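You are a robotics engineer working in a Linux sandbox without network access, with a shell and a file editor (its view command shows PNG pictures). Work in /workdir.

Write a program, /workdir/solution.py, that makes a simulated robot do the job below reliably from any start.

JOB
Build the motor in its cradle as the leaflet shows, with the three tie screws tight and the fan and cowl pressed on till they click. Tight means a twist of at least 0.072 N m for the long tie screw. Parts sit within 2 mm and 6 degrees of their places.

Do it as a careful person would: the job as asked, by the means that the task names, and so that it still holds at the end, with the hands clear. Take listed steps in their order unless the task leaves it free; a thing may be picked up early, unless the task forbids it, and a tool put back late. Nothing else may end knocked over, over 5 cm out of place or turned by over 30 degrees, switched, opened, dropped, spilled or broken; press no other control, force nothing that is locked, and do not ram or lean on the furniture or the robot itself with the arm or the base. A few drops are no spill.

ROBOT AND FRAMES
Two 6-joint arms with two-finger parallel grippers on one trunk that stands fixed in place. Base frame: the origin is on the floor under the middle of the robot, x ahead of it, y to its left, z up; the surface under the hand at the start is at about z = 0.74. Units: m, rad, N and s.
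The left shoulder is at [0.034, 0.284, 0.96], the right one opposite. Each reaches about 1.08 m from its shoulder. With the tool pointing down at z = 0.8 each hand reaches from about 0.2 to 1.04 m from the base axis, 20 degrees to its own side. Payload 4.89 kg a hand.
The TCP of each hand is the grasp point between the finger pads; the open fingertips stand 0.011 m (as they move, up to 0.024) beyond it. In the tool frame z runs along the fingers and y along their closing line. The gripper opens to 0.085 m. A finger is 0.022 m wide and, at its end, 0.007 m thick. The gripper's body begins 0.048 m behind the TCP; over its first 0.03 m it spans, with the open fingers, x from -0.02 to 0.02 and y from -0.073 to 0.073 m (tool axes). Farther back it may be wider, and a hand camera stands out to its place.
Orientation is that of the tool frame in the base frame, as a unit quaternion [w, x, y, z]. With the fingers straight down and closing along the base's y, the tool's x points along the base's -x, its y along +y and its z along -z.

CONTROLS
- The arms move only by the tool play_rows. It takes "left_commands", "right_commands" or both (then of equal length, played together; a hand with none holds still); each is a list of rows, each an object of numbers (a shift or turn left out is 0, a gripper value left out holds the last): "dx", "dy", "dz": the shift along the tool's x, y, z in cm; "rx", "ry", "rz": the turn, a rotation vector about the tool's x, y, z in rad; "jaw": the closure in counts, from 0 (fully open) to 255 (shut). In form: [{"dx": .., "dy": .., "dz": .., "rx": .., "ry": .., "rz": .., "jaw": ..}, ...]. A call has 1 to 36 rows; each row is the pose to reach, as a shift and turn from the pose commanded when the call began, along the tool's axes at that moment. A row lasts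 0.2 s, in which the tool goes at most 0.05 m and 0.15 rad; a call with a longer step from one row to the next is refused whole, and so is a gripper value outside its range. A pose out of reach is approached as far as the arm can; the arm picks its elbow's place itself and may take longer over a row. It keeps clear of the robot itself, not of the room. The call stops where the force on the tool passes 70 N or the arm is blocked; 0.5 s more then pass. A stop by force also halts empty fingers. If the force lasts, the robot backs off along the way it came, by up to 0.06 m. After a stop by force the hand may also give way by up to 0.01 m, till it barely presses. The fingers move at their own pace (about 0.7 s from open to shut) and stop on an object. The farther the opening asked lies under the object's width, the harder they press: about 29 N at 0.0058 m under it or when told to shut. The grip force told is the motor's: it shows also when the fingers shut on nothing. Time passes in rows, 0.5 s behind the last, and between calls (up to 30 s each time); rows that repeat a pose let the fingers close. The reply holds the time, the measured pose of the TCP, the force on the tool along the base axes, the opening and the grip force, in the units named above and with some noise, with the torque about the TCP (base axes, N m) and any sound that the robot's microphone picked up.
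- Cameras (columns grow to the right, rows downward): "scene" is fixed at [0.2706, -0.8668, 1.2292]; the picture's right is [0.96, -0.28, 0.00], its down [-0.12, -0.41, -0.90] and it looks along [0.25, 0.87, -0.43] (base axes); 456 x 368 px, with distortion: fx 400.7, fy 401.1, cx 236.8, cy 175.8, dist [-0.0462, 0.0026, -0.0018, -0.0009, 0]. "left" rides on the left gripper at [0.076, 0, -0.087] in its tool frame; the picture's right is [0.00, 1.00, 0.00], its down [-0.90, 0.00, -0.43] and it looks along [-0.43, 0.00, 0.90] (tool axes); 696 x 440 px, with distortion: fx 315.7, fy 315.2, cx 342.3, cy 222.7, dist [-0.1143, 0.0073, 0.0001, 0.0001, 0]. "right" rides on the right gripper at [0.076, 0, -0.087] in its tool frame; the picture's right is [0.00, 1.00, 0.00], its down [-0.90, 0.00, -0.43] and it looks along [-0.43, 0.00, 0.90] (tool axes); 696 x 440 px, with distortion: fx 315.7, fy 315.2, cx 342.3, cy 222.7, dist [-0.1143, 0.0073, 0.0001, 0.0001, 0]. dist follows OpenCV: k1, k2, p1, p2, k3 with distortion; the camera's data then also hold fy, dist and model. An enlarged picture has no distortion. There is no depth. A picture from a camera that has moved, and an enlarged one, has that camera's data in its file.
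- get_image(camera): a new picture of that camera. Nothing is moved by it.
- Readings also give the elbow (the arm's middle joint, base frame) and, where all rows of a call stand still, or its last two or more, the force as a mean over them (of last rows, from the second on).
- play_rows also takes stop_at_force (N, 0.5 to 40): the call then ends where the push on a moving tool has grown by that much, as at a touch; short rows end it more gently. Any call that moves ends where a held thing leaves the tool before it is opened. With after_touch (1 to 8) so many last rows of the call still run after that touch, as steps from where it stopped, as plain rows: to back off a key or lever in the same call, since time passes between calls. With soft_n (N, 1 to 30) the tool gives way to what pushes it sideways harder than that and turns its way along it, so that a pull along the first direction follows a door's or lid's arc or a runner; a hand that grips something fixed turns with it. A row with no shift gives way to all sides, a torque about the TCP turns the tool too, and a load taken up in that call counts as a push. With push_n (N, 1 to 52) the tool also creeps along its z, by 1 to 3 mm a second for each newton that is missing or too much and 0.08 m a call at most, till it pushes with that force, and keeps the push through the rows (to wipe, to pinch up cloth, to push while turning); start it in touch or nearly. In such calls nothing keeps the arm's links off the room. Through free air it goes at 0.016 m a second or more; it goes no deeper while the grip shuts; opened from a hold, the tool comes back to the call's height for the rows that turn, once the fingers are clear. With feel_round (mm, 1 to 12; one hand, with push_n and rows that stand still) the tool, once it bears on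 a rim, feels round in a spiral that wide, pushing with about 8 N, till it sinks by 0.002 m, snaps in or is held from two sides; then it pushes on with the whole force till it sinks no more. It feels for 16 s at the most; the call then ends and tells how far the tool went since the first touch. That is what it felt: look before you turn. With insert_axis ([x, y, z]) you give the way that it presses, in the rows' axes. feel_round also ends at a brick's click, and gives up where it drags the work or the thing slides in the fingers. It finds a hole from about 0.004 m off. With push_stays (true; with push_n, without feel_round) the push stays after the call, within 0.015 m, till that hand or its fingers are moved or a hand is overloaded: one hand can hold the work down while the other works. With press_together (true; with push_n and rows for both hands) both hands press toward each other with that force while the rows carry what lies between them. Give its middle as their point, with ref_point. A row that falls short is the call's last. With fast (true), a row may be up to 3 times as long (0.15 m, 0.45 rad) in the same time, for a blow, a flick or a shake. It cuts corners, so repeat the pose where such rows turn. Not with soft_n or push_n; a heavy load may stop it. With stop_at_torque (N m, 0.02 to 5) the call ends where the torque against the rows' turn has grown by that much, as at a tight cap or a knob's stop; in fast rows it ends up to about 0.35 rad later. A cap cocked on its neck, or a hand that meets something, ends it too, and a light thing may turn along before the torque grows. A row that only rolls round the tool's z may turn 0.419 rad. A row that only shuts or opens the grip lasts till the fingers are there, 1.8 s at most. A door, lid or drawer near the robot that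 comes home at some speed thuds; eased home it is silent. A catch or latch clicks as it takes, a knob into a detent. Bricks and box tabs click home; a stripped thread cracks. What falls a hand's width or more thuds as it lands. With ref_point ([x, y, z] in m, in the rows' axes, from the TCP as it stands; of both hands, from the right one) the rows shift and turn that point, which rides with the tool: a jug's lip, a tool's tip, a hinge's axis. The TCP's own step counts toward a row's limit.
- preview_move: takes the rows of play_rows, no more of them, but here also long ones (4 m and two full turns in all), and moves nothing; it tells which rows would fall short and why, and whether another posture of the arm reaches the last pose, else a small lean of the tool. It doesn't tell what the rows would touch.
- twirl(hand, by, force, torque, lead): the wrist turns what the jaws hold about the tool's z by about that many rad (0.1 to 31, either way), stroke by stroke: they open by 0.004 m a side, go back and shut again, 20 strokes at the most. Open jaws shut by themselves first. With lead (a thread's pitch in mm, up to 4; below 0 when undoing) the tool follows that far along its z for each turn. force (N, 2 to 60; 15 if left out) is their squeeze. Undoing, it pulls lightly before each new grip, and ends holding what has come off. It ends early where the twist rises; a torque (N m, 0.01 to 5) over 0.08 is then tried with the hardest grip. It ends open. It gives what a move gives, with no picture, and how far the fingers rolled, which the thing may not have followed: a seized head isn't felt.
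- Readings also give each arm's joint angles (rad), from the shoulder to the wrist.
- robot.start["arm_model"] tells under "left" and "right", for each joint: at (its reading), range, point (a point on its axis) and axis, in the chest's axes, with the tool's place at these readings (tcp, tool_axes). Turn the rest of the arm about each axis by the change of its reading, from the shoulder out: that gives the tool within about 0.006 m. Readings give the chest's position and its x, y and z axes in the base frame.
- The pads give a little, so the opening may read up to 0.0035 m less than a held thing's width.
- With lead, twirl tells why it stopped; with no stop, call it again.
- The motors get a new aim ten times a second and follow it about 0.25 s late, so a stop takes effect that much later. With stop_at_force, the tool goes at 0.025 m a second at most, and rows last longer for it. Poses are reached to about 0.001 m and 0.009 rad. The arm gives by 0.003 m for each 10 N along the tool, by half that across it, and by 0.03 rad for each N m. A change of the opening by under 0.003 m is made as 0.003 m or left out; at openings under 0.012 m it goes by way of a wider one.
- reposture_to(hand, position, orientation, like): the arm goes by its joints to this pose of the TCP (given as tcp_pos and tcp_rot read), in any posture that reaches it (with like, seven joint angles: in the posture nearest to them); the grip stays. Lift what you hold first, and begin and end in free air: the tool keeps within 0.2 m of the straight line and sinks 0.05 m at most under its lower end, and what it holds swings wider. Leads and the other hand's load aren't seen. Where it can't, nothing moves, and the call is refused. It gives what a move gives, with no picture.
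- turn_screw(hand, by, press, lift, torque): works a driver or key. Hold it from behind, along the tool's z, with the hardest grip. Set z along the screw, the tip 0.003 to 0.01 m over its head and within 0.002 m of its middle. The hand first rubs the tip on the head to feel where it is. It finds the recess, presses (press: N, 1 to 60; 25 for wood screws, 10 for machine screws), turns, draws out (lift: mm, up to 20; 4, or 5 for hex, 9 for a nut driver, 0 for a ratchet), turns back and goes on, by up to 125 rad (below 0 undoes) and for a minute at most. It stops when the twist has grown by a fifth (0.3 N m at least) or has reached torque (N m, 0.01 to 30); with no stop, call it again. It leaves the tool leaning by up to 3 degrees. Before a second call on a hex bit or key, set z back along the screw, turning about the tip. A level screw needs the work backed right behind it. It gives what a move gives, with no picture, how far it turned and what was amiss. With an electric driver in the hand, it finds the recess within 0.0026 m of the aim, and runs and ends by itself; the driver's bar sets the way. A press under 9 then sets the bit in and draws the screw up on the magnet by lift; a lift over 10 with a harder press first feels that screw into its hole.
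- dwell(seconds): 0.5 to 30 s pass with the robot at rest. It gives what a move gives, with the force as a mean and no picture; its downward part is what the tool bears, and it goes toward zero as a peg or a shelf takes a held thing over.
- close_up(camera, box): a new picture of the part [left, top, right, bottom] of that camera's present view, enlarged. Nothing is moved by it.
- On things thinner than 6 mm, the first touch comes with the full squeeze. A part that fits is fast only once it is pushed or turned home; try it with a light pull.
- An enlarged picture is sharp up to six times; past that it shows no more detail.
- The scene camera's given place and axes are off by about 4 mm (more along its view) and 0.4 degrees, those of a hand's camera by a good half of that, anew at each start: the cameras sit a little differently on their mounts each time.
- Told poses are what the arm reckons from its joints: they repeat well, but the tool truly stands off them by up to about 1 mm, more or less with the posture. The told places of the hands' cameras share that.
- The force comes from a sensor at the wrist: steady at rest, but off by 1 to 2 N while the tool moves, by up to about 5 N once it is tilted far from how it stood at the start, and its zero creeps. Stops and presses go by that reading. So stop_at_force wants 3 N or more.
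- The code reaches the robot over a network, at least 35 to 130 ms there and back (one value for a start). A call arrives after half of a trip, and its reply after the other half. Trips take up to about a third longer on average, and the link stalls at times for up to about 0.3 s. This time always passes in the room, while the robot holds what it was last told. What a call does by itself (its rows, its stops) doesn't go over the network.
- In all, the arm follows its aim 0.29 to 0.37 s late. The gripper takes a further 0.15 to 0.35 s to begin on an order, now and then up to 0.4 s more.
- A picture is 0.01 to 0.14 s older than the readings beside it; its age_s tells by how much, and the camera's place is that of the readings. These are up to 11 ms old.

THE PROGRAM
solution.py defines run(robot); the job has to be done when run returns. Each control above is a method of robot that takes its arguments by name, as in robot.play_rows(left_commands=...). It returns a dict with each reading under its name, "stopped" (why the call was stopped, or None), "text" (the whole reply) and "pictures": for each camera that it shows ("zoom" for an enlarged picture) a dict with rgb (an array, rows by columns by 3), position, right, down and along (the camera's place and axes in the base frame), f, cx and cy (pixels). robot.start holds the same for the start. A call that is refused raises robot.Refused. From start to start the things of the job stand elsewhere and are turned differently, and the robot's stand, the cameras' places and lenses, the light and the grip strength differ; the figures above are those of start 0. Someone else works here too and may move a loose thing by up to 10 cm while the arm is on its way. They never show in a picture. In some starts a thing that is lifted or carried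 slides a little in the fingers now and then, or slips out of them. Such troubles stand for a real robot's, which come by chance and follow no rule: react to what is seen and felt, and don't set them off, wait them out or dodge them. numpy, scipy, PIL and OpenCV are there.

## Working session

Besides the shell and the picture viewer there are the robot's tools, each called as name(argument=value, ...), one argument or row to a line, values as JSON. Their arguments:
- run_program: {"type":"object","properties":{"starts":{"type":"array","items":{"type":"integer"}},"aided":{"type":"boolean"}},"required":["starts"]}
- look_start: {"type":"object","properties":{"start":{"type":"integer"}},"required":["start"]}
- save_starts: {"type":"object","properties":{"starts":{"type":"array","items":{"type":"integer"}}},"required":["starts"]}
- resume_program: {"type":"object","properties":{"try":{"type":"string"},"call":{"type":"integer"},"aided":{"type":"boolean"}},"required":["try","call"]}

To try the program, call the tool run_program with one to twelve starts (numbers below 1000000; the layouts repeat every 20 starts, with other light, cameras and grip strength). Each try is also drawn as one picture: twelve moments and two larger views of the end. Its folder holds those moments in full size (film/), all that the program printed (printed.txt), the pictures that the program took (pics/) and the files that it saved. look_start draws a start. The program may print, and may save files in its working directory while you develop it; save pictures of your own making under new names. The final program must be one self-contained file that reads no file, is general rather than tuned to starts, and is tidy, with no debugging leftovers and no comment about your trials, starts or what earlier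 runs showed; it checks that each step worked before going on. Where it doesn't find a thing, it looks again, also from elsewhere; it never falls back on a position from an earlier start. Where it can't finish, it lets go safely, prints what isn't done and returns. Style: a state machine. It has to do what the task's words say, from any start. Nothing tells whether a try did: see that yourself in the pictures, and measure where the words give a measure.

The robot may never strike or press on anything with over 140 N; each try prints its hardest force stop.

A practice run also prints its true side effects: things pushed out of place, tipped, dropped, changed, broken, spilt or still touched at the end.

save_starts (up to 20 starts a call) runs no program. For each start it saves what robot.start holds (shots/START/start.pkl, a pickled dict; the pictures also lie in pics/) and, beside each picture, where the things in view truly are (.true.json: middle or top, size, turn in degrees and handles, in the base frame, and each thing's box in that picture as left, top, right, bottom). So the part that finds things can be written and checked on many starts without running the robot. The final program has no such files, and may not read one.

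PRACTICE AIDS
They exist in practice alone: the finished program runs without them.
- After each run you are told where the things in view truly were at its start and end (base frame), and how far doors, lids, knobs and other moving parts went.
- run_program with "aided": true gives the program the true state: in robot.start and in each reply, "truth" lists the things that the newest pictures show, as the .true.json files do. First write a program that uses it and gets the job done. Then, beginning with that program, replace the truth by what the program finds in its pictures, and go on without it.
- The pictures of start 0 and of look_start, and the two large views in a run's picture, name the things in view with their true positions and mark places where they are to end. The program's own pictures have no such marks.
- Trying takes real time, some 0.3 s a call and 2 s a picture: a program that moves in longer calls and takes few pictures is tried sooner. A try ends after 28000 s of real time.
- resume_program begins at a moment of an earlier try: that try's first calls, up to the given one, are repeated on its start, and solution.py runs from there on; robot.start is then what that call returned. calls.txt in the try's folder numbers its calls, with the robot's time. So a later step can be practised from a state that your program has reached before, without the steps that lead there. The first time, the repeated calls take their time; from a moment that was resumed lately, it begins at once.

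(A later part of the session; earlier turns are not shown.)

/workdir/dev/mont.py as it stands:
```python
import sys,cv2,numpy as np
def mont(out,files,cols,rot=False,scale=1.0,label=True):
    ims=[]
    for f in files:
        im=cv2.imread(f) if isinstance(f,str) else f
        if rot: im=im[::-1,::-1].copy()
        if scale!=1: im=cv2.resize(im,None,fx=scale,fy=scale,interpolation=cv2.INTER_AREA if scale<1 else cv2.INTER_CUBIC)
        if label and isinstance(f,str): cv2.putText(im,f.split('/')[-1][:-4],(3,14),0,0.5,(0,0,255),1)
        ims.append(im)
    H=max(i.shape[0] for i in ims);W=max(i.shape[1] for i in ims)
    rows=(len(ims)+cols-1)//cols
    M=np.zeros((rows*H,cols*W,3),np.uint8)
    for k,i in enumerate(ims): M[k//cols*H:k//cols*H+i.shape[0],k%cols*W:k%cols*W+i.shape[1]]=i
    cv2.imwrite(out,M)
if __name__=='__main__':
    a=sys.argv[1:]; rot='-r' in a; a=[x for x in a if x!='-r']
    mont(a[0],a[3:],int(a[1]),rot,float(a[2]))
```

View /workdir/v/a.png

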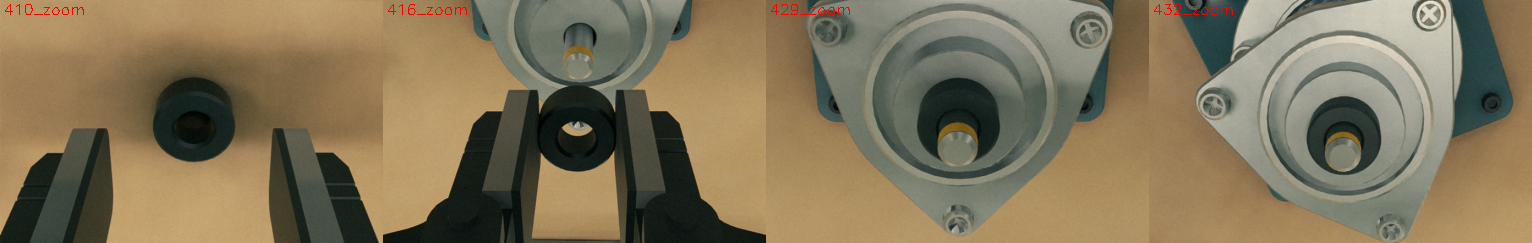

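run_program(
  starts=[52,53,54,55,56,57,58,59],
)

```text
start 52: the program ran to its end; ended at 1425 s after 447 calls; force stops 0; side effects: none; picture: runs/046_start52/film.png
truly, at the start (base frame, m): round motor flange middle [0.37, 0.204, 0.752], turned -102.0 degrees; small sealed bearing middle [0.435, 0.345, 0.744], turned -76.0 degrees; small sealed bearing middle [0.38, 0.325, 0.744], turned -70.0 degrees; finned motor stator middle [0.508, 0.148, 0.773], turned -68.0 degrees; motor rotor middle [0.495, 0.315, 0.81], turned -90.0 degrees; motor end shield middle [0.452, -0.107, 0.759], turned -101.0 degrees; rubber shaft seal middle [0.414, -0.247, 0.744], turned -68.0 degrees; long tie screw middle [0.525, -0.127, 0.776], turned -90.0 degrees; long tie screw middle [0.525, -0.165, 0.776], turned -90.0 degrees; long tie screw middle [0.525, -0.203, 0.776], turned -90.0 degrees; cooling fan middle [0.342, -0.189, 0.746], turned -91.0 degrees; fan cowl middle [0.337, -0.326, 0.76], turned -62.0 degrees; cross screwdriver middle [0.518, -0.295, 0.845], turned 101.0 degrees; leaflet middle [0.784, 0.0, 0.873], turned -87.0 degrees; ear defenders middle [0.805, 0.475, 0.781], turned -75.0 degrees; masking tape middle [0.805, -0.335, 0.752], turned -84.0 degrees
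truly, at the end (base frame, m): round motor flange middle [0.455, 0.025, 0.783], turned -90.0 degrees; small sealed bearing middle [0.455, 0.025, 0.848], turned -75.0 degrees; small sealed bearing middle [0.455, 0.025, 0.791], turned -69.0 degrees; finned motor stator middle [0.455, 0.025, 0.814], turned -68.0 degrees; motor rotor middle [0.455, 0.025, 0.82], turned -90.0 degrees; motor end shield middle [0.461, 0.025, 0.845], turned -91.0 degrees; rubber shaft seal middle [0.455, 0.025, 0.868], turned -68.0 degrees; long tie screw middle [0.436, -0.008, 0.823], turned 21.0 degrees; long tie screw middle [0.436, 0.058, 0.823], turned -23.0 degrees; long tie screw middle [0.493, 0.025, 0.823], turned -63.0 degrees; cooling fan middle [0.455, 0.025, 0.88], turned -90.0 degrees; fan cowl middle [0.455, 0.025, 0.873], turned -45.0 degrees; cross screwdriver middle [0.518, -0.295, 0.845], turned 112.0 degrees
the cowl isn't where it was; trying again
The motor is built.

start 53: the program ran to its end; ended at 1580 s after 535 calls; force stops 0; side effects: none; picture: runs/046_start53/film.png
truly, at the start (base frame, m): round motor flange middle [0.36, 0.107, 0.752], turned -74.0 degrees; small sealed bearing middle [0.413, 0.291, 0.744], turned -114.0 degrees; small sealed bearing middle [0.294, 0.362, 0.744], turned -117.0 degrees; finned motor stator middle [0.579, 0.096, 0.773], turned -61.0 degrees; motor rotor middle [0.495, 0.315, 0.81], turned -90.0 degrees; motor end shield middle [0.319, -0.016, 0.759], turned -78.0 degrees; rubber shaft seal middle [0.289, -0.185, 0.744], turned -129.0 degrees; long tie screw middle [0.525, -0.127, 0.776], turned -90.0 degrees; long tie screw middle [0.525, -0.165, 0.776], turned -90.0 degrees; long tie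 screw middle [0.525, -0.203, 0.776], turned -90.0 degrees; cooling fan middle [0.355, -0.137, 0.746], turned -73.0 degrees; fan cowl middle [0.326, -0.375, 0.76], turned -104.0 degrees; cross screwdriver middle [0.518, -0.295, 0.845], turned 102.0 degrees; masking tape middle [0.805, -0.335, 0.752], turned -84.0 degrees; leaflet middle [0.762, -0.019, 0.873], turned -97.0 degrees; ear defenders middle [0.805, 0.475, 0.781], turned -75.0 degrees
truly, at the end (base frame, m): round motor flange middle [0.455, 0.025, 0.783], turned -90.0 degrees; small sealed bearing middle [0.455, 0.025, 0.848], turned -112.0 degrees; small sealed bearing middle [0.455, 0.025, 0.791], turned -117.0 degrees; finned motor stator middle [0.455, 0.025, 0.814], turned -57.0 degrees; motor rotor middle [0.455, 0.025, 0.82], turned -87.0 degrees; motor end shield middle [0.461, 0.025, 0.845], turned -91.0 degrees; rubber shaft seal middle [0.455, 0.025, 0.868], turned -141.0 degrees; long tie screw middle [0.436, 0.058, 0.823], turned 32.0 degrees; long tie screw middle [0.493, 0.025, 0.823], turned 7.0 degrees; long tie screw middle [0.436, -0.008, 0.823], turned 60.0 degrees; cooling fan middle [0.455, 0.025, 0.88], turned -90.0 degrees; fan cowl middle [0.455, 0.025, 0.873], turned -90.0 degrees; cross screwdriver middle [0.515, -0.293, 0.845], turned 98.0 degrees
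the stator isn't where it was; trying again
the screwdriver sits askew in the fingers; trying again
the screwdriver sits askew in the fingers; trying again
The motor is built.

start 54: the program ran to its end; ended at 1524 s after 508 calls; force stops 0; side effects: none; picture: runs/046_start54/film.png
truly, at the start (base frame, m): round motor flange middle [0.307, 0.149, 0.752], turned -81.0 degrees; small sealed bearing middle [0.409, 0.26, 0.744], turned -109.0 degrees; small sealed bearing middle [0.296, 0.306, 0.744], turned -53.0 degrees; finned motor stator middle [0.552, 0.161, 0.773], turned -96.0 degrees; motor rotor middle [0.495, 0.315, 0.81], turned -90.0 degrees; motor end shield middle [0.318, -0.161, 0.759], turned -86.0 degrees; rubber shaft seal middle [0.389, -0.273, 0.744], turned -92.0 degrees; long tie screw middle [0.525, -0.127, 0.776], turned -90.0 degrees; long tie screw middle [0.525, -0.165, 0.776], turned -90.0 degrees; long tie screw middle [0.525, -0.203, 0.776], turned -90.0 degrees; cooling fan middle [0.456, -0.289, 0.746], turned -88.0 degrees; fan cowl middle [0.455, -0.384, 0.76], turned -78.0 degrees; cross screwdriver middle [0.518, -0.295, 0.845], turned 101.0 degrees; leaflet middle [0.755, -0.026, 0.873], turned -93.0 degrees; ear defenders middle [0.805, 0.475, 0.781], turned -75.0 degrees
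truly, at the end (base frame, m): round motor flange middle [0.455, 0.025, 0.783], turned -90.0 degrees; small sealed bearing middle [0.455, 0.025, 0.848], turned -109.0 degrees; finned motor stator middle [0.455, 0.025, 0.814], turned -96.0 degrees; motor rotor middle [0.455, 0.025, 0.82], turned -90.0 degrees; motor end shield middle [0.461, 0.025, 0.845], turned -91.0 degrees; rubber shaft seal middle [0.455, 0.025, 0.868], turned -81.0 degrees; long tie screw middle [0.436, 0.058, 0.823], turned 21.0 degrees; long tie screw middle [0.493, 0.025, 0.823], turned 28.0 degrees; long tie screw middle [0.436, -0.008, 0.823], turned 43.0 degrees; cooling fan middle [0.455, 0.025, 0.88], turned -90.0 degrees; fan cowl middle [0.455, 0.025, 0.873], turned -90.0 degrees; cross screwdriver middle [0.516, -0.293, 0.845], turned 84.0 degrees
the tie screw doesn't go in; trying again
the screwdriver sits askew in the fingers; trying again
The motor is built.

start 55: the program ran to its end; ended at 1462 s after 497 calls; force stops 0; side effects: none; picture: runs/046_start55/film.png
truly, at the start (base frame, m): round motor flange middle [0.328, 0.173, 0.752], turned -117.0 degrees; small sealed bearing middle [0.315, 0.359, 0.744], turned -83.0 degrees; small sealed bearing middle [0.43, 0.377, 0.744], turned -95.0 degrees; finned motor stator middle [0.608, 0.175, 0.773], turned -112.0 degrees; motor rotor middle [0.495, 0.315, 0.81], turned -90.0 degrees; motor end shield middle [0.31, -0.021, 0.759], turned -119.0 degrees; rubber shaft seal middle [0.399, -0.205, 0.744], turned -68.0 degrees; long tie screw middle [0.525, -0.127, 0.776], turned -90.0 degrees; long tie screw middle [0.525, -0.165, 0.776], turned -90.0 degrees; long tie screw middle [0.525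, -0.203, 0.776], turned -90.0 degrees; cooling fan middle [0.374, -0.136, 0.746], turned -72.0 degrees; fan cowl middle [0.363, -0.36, 0.76], turned -110.0 degrees; cross screwdriver middle [0.518, -0.295, 0.845], turned 101.0 degrees; leaflet middle [0.793, 0.071, 0.873], turned -83.0 degrees; ear defenders middle [0.805, 0.475, 0.781], turned -75.0 degrees; masking tape middle [0.805, -0.335, 0.752], turned -84.0 degrees
truly, at the end (base frame, m): round motor flange middle [0.455, 0.025, 0.783], turned -90.0 degrees; small sealed bearing middle [0.455, 0.025, 0.791], turned -84.0 degrees; small sealed bearing middle [0.455, 0.025, 0.848], turned -95.0 degrees; finned motor stator middle [0.455, 0.025, 0.814], turned -112.0 degrees; motor rotor middle [0.455, 0.025, 0.82], turned -90.0 degrees; motor end shield middle [0.461, 0.025, 0.845], turned -91.0 degrees; rubber shaft seal middle [0.456, 0.025, 0.868], turned -49.0 degrees; long tie screw middle [0.436, -0.008, 0.823], turned 25.0 degrees; long tie screw middle [0.493, 0.025, 0.823], turned -79.0 degrees; long tie screw middle [0.436, 0.058, 0.823], turned 2.0 degrees; cooling fan middle [0.455, 0.025, 0.88], turned -90.0 degrees; fan cowl middle [0.455, 0.025, 0.873], turned -90.0 degrees; cross screwdriver middle [0.518, -0.295, 0.845], turned 111.0 degrees
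the end shield has slipped out of the fingers; trying again
the screwdriver sits askew in the fingers; trying again
The motor is built.

start 56: the program ran to its end; ended at 1494 s after 486 calls; force stops 0; side effects: none; picture: runs/046_start56/film.png
truly, at the start (base frame, m): round motor flange middle [0.358, 0.219, 0.752], turned -102.0 degrees; small sealed bearing middle [0.302, 0.347, 0.744], turned -87.0 degrees; small sealed bearing middle [0.409, 0.31, 0.744], turned -122.0 degrees; finned motor stator middle [0.552, 0.131, 0.773], turned -68.0 degrees; motor rotor middle [0.495, 0.315, 0.81], turned -90.0 degrees; motor end shield middle [0.433, -0.113, 0.759], turned -64.0 degrees; rubber shaft seal middle [0.398, -0.219, 0.744], turned -69.0 degrees; long tie screw middle [0.525, -0.127, 0.776], turned -90.0 degrees; long tie screw middle [0.525, -0.165, 0.776], turned -90.0 degrees; long tie screw middle [0.525, -0.203, 0.776], turned -90.0 degrees; cooling fan middle [0.42, -0.278, 0.746], turned -111.0 degrees; fan cowl middle [0.333, -0.34, 0.76], turned -106.0 degrees; cross screwdriver middle [0.518, -0.295, 0.845], turned 101.0 degrees; leaflet middle [0.735, 0.115, 0.873], turned -98.0 degrees; masking tape middle [0.805, -0.335, 0.752], turned -84.0 degrees; marker pen middle [0.805, -0.505, 0.749], turned -25.0 degrees
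truly, at the end (base frame, m): round motor flange middle [0.455, 0.025, 0.783], turned -90.0 degrees; small sealed bearing middle [0.455, 0.025, 0.791], turned -84.0 degrees; small sealed bearing middle [0.455, 0.025, 0.848], turned -123.0 degrees; finned motor stator middle [0.455, 0.025, 0.814], turned -69.0 degrees; motor rotor middle [0.455, 0.025, 0.82], turned -87.0 degrees; motor end shield middle [0.461, 0.025, 0.845], turned -91.0 degrees; rubber shaft seal middle [0.455, 0.025, 0.868], turned -78.0 degrees; long tie screw middle [0.436, 0.058, 0.823], turned 26.0 degrees; long tie screw middle [0.493, 0.025, 0.823], turned 8.0 degrees; long tie screw middle [0.436, -0.008, 0.823], turned 47.0 degrees; cooling fan middle [0.455, 0.025, 0.88], turned -90.0 degrees; fan cowl middle [0.455, 0.026, 0.873], turned -90.0 degrees; cross screwdriver middle [0.518, -0.294, 0.845], turned 114.0 degrees
the rotor doesn't go in; trying again
the seal isn't where it was; trying again
the fan doesn't go in; trying again
The motor is built.

start 57: the program ran to its end; ended at 1585 s after 528 calls; force stops 0; side effects: none; picture: runs/046_start57/film.png
truly, at the start (base frame, m): round motor flange middle [0.448, 0.189, 0.752], turned -74.0 degrees; small sealed bearing middle [0.273, 0.337, 0.744], turned -74.0 degrees; small sealed bearing middle [0.417, 0.337, 0.744], turned -118.0 degrees; finned motor stator middle [0.602, 0.139, 0.773], turned -62.0 degrees; motor rotor middle [0.495, 0.315, 0.81], turned -90.0 degrees; motor end shield middle [0.38, -0.048, 0.759], turned -106.0 degrees; rubber shaft seal middle [0.359, -0.234, 0.744], turned -121.0 degrees; long tie screw middle [0.525, -0.127, 0.776], turned -90.0 degrees; long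 tie screw middle [0.525, -0.165, 0.776], turned -90.0 degrees; long tie screw middle [0.525, -0.203, 0.776], turned -90.0 degrees; cooling fan middle [0.439, -0.154, 0.746], turned -100.0 degrees; fan cowl middle [0.332, -0.368, 0.76], turned -75.0 degrees; cross screwdriver middle [0.518, -0.295, 0.845], turned 101.0 degrees; leaflet middle [0.771, 0.078, 0.873], turned -87.0 degrees; ear defenders middle [0.805, 0.475, 0.781], turned -75.0 degrees
truly, at the end (base frame, m): round motor flange middle [0.455, 0.025, 0.783], turned -90.0 degrees; small sealed bearing middle [0.455, 0.025, 0.848], turned -118.0 degrees; finned motor stator middle [0.455, 0.025, 0.814], turned -63.0 degrees; motor rotor middle [0.455, 0.025, 0.82], turned -96.0 degrees; motor end shield middle [0.461, 0.025, 0.845], turned -91.0 degrees; rubber shaft seal middle [0.455, 0.025, 0.868], turned -117.0 degrees; long tie screw middle [0.436, -0.008, 0.823], turned 30.0 degrees; long tie screw middle [0.493, 0.025, 0.823], turned 0.0 degrees; long tie screw middle [0.436, 0.058, 0.823], turned 8.0 degrees; cooling fan middle [0.455, 0.025, 0.88], turned -90.0 degrees; fan cowl middle [0.455, 0.025, 0.873], turned -90.0 degrees; cross screwdriver middle [0.516, -0.294, 0.845], turned 94.0 degrees
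the screwdriver sits askew in the fingers; trying again
the screwdriver sits askew in the fingers; trying again
The motor is built.

start 58: the program ran to its end; ended at 1564 s after 494 calls; force stops 0; side effects: none; picture: runs/046_start58/film.png
truly, at the start (base frame, m): round motor flange middle [0.337, 0.144, 0.752], turned -57.0 degrees; small sealed bearing middle [0.421, 0.343, 0.744], turned -54.0 degrees; small sealed bearing middle [0.47, 0.403, 0.744], turned -114.0 degrees; finned motor stator middle [0.482, 0.152, 0.773], turned -107.0 degrees; motor rotor middle [0.495, 0.315, 0.81], turned -90.0 degrees; motor end shield middle [0.393, -0.095, 0.759], turned -85.0 degrees; rubber shaft seal middle [0.331, -0.287, 0.744], turned -76.0 degrees; long tie screw middle [0.525, -0.127, 0.776], turned -90.0 degrees; long tie screw middle [0.525, -0.165, 0.776], turned -90.0 degrees; long tie screw middle [0.525, -0.203, 0.776], turned -90.0 degrees; cooling fan middle [0.42, -0.239, 0.746], turned -85.0 degrees; fan cowl middle [0.399, -0.374, 0.76], turned -100.0 degrees; cross screwdriver middle [0.518, -0.295, 0.845], turned 102.0 degrees; masking tape middle [0.805, -0.335, 0.752], turned -84.0 degrees; leaflet middle [0.744, 0.034, 0.873], turned -71.0 degrees; marker pen middle [0.805, -0.505, 0.749], turned -25.0 degrees
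truly, at the end (base frame, m): round motor flange middle [0.455, 0.025, 0.783], turned -90.0 degrees; small sealed bearing middle [0.455, 0.025, 0.791], turned -55.0 degrees; small sealed bearing middle [0.455, 0.025, 0.848], turned -114.0 degrees; finned motor stator middle [0.455, 0.025, 0.814], turned -108.0 degrees; motor rotor middle [0.455, 0.025, 0.82], turned -82.0 degrees; motor end shield middle [0.461, 0.025, 0.845], turned -91.0 degrees; rubber shaft seal middle [0.455, 0.025, 0.868], turned -80.0 degrees; long tie screw middle [0.436, -0.008, 0.823], turned 22.0 degrees; long tie screw middle [0.436, 0.058, 0.823], turned 81.0 degrees; long tie screw middle [0.493, 0.025, 0.823], turned 8.0 degrees; cooling fan middle [0.455, 0.025, 0.88], turned -90.0 degrees; fan cowl middle [0.455, 0.025, 0.873], turned -90.0 degrees; cross screwdriver middle [0.516, -0.296, 0.845], turned 90.0 degrees
the rotor doesn't go in; trying again
the rotor doesn't go in; trying again
the rotor doesn't go in; trying again
the rotor doesn't go in; trying again
the rotor doesn't go in; trying again
the screwdriver doesn't go in; trying again
The motor is built.

start 59: the program ran to its end; ended at 1475 s after 479 calls; force stops 0; side effects: none; picture: runs/046_start59/film.png
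truly, at the start (base frame, m): round motor flange middle [0.344, 0.174, 0.752], turned -112.0 degrees; small sealed bearing middle [0.353, 0.298, 0.744], turned -68.0 degrees; small sealed bearing middle [0.459, 0.253, 0.744], turned -80.0 degrees; finned motor stator middle [0.619, 0.121, 0.773], turned -108.0 degrees; motor rotor middle [0.495, 0.315, 0.81], turned -90.0 degrees; motor end shield middle [0.338, -0.161, 0.759], turned -82.0 degrees; rubber shaft seal middle [0.427, -0.108, 0.744], turned -108.0 degrees; long tie screw middle [0.525, -0.127, 0.776], turned -90.0 degrees; long tie screw middle [0.525, -0.165, 0.776], turned -90.0 degrees; long tie screw middle [0.525, -0.203, 0.776], turned -90.0 degrees; cooling fan middle [0.434, -0.243, 0.746], turned -124.0 degrees; fan cowl middle [0.332, -0.302, 0.76], turned -89.0 degrees; cross screwdriver middle [0.518, -0.295, 0.845], turned 102.0 degrees; masking tape middle [0.805, -0.335, 0.752], turned -84.0 degrees; marker pen middle [0.805, -0.505, 0.749], turned -25.0 degrees; leaflet middle [0.798, 0.026, 0.873], turned -95.0 degrees
truly, at the end (base frame, m): round motor flange middle [0.455, 0.025, 0.783], turned -90.0 degrees; small sealed bearing middle [0.455, 0.025, 0.791], turned -68.0 degrees; small sealed bearing middle [0.455, 0.025, 0.848], turned -110.0 degrees; finned motor stator middle [0.455, 0.025, 0.814], turned -109.0 degrees; motor rotor middle [0.455, 0.025, 0.82], turned -90.0 degrees; motor end shield middle [0.461, 0.025, 0.845], turned -91.0 degrees; rubber shaft seal middle [0.455, 0.025, 0.868], turned -115.0 degrees; long tie screw middle [0.436, 0.058, 0.823], turned 37.0 degrees; long tie screw middle [0.493, 0.025, 0.823], turned 3.0 degrees; long tie screw middle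 [0.436, -0.008, 0.823], turned 51.0 degrees; cooling fan middle [0.455, 0.025, 0.88], turned -135.0 degrees; fan cowl middle [0.455, 0.025, 0.873], turned -90.0 degrees; cross screwdriver middle [0.516, -0.293, 0.845], turned 116.0 degrees
the end shield has slipped out of the fingers; trying again
the screwdriver sits askew in the fingers; trying again
The motor is built.
```

```bash
cd /workdir; python3 dev/mont.py v/b.png 6 0.42 $(ls runs/046_start54/pics/*_zoom.png | sed -n '29,40p') $(ls runs/046_start57/pics/*_zoom.png | sed -n '29,40p'); python3 dev/mont.py v/a.png 6 0.42 $(ls runs/046_start58/pics/*_zoom.png | sed -n '39,62p'); python3 - <<'E'
import cv2, glob, numpy as np
fs = sorted(glob.glob('/workdir/runs/04[56]_start*/film.png'))
ims = []
for f in fs:
    im = cv2.imread(f)[400:600, 996:1244].copy(); im = cv2.resize(im, None, fx=1.5, fy=1.5, interpolation=cv2.INTER_CUBIC)
    cv2.putText(im, f.split('/')[-2][4:], (3, 290), 0, 0.6, (0, 0, 255), 2); ims.append(im)
cv2.imwrite('/workdir/v/c.png', np.vstack([np.hstack(ims[k:k + 4]) for k in range(0, 16, 4)]))
E
```

```text
(no output)
```

View /workdir/v/b.png

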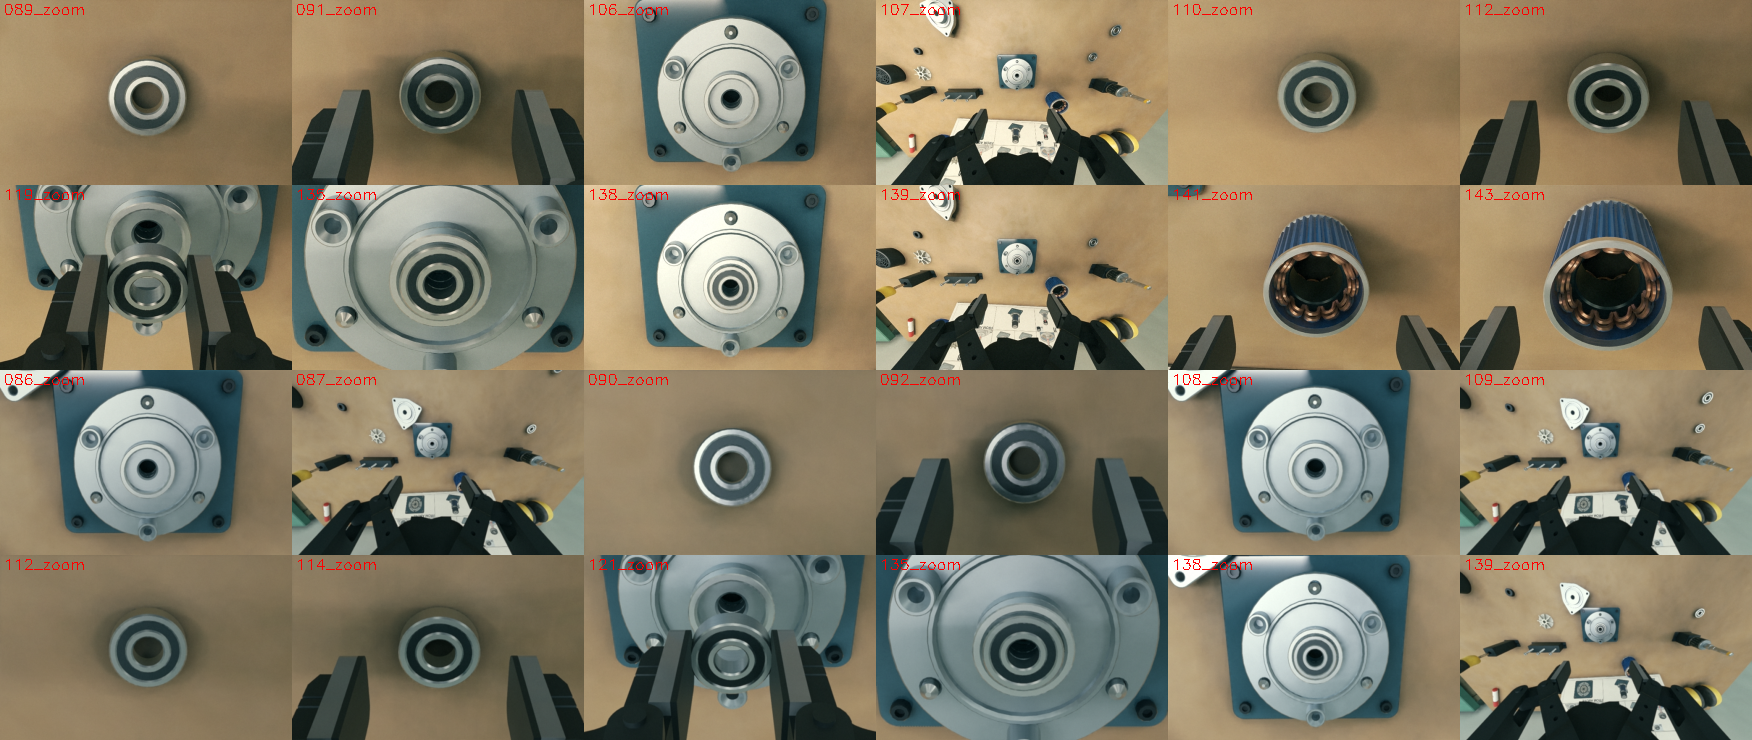

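View /workdir/v/a.png

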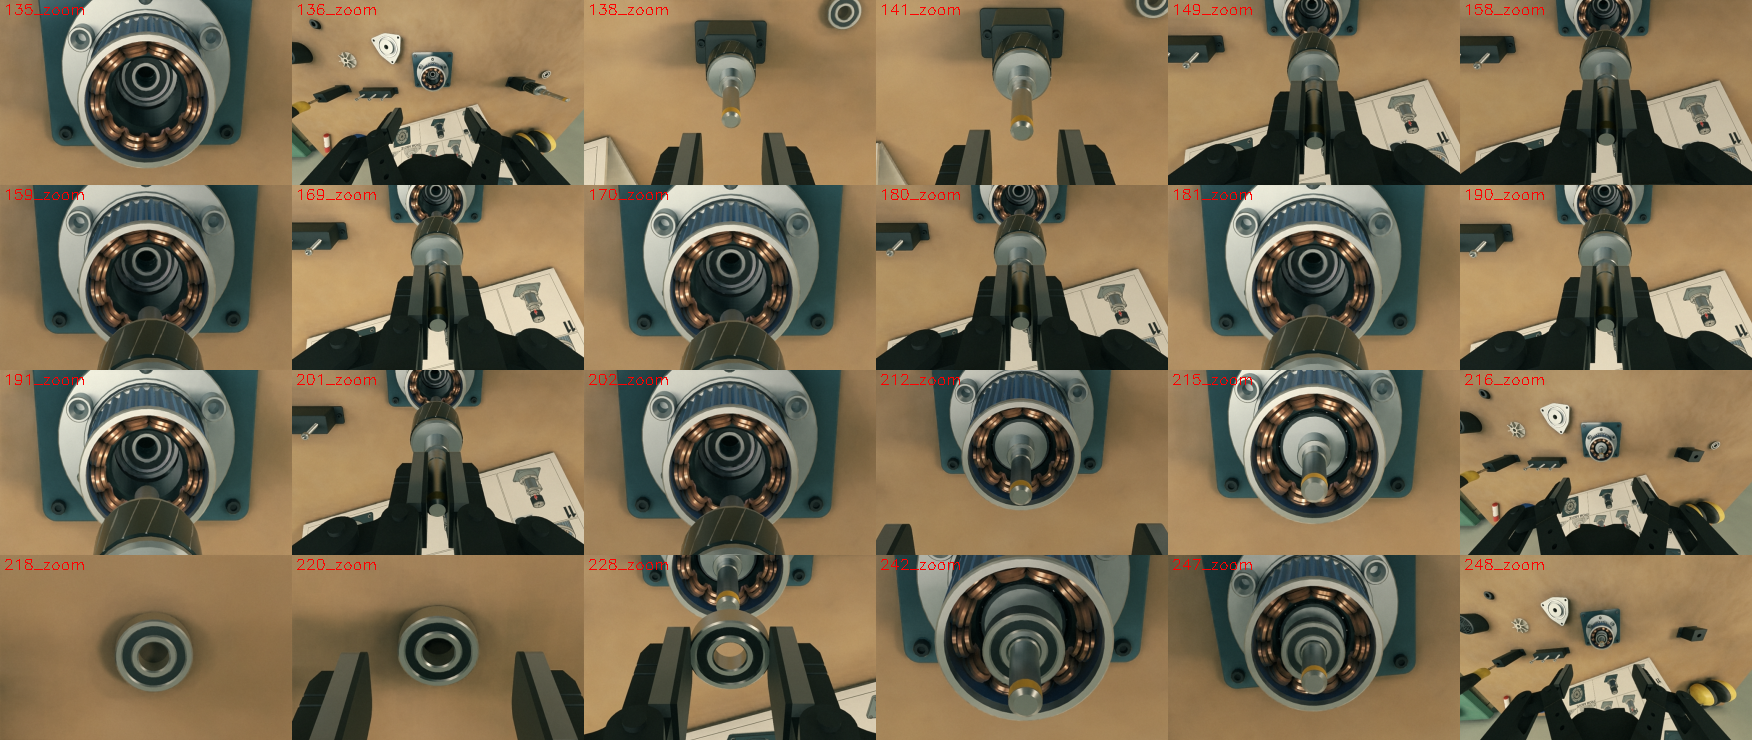

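View /workdir/v/c.png

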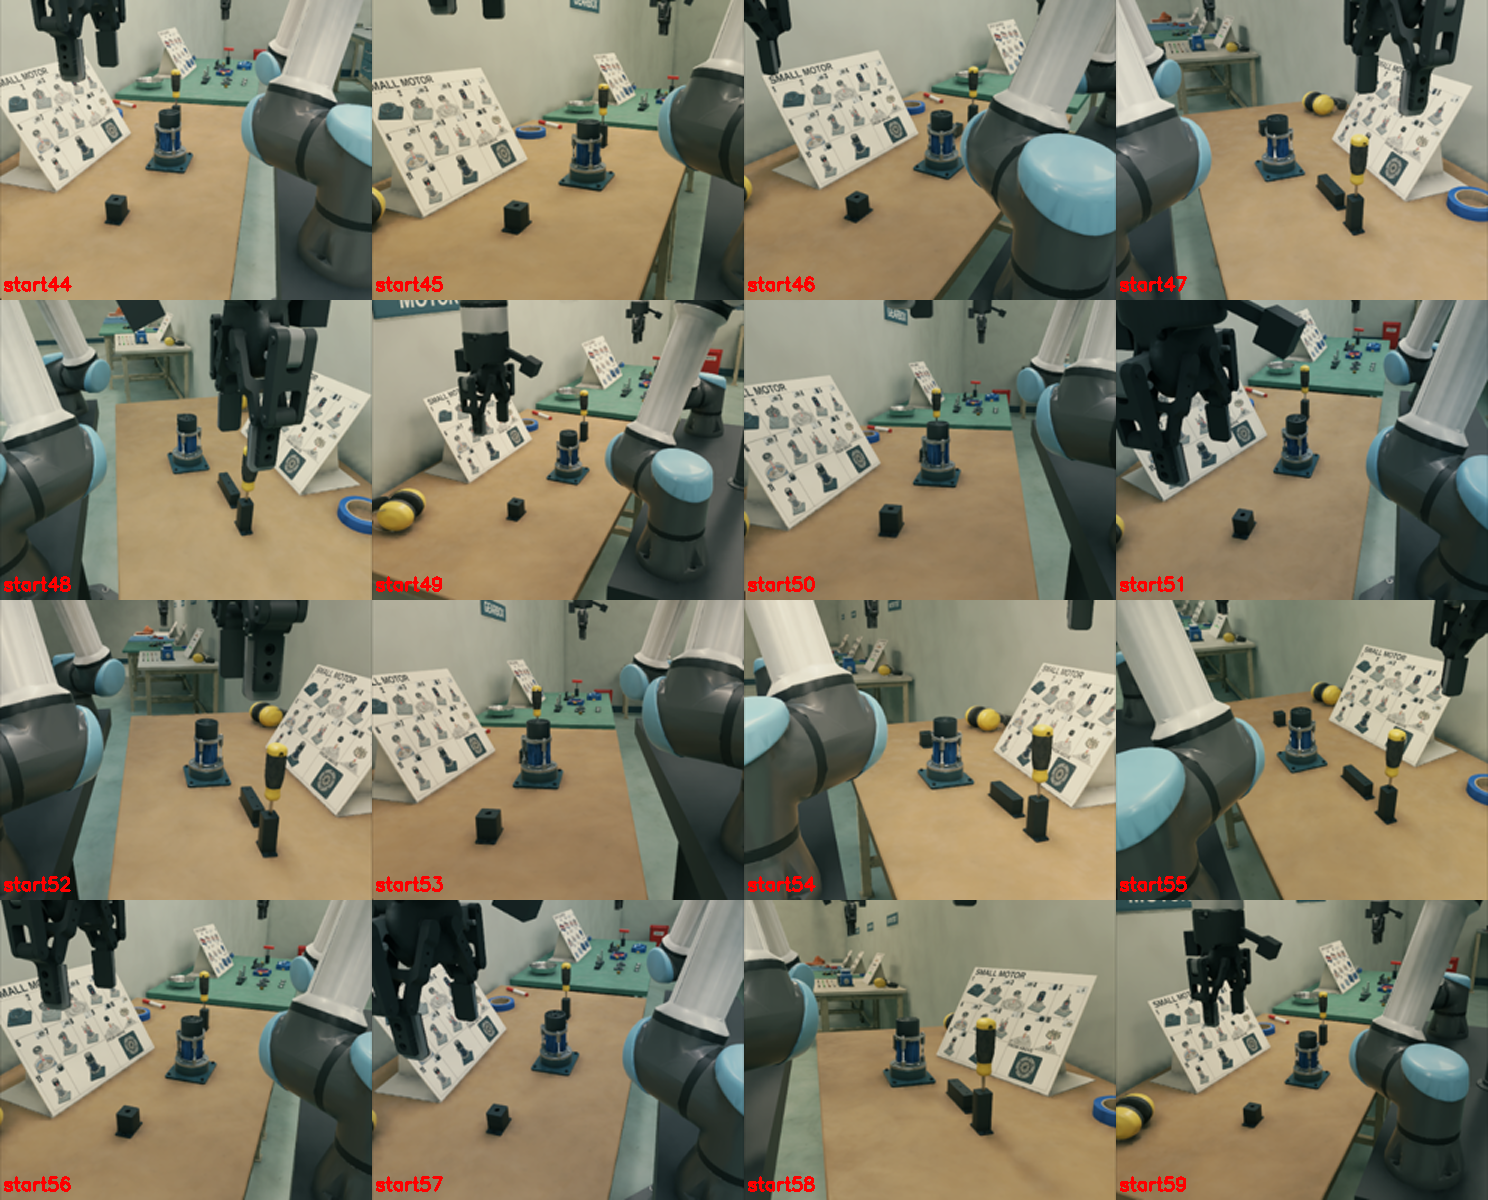

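```bash
cd /workdir; md5sum solution.py runs/04[56]_start*/solution.py | awk '{print $1}' | uniq -c; for k in 'slipped out' 'askew' "doesn't go in" "isn't where it was" 'screw tight' 'no click' 'Stopped' 'motor is built'; do echo "$k: $(cat runs/04[56]_start*/printed.txt | grep -c "$k") times in $(grep -l "$k" runs/04[56]_start*/printed.txt | wc -l) tries"; done; grep -n '#' solution.py | grep -iE 'start [0-9]|trial|debug|earlier run|todo:' ; awk 'length>120' solution.py | wc -l
```

```text
     17 2fbdf7b4c516316ea38f5867eb79f977
slipped out: 8 times in 5 tries
askew: 10 times in 8 tries
doesn't go in: 14 times in 4 tries
isn't where it was: 7 times in 5 tries
screw tight: 1 times in 1 tries
no click: 0 times in 0 tries
Stopped: 0 times in 0 tries
motor is built: 16 times in 16 tries
0
```

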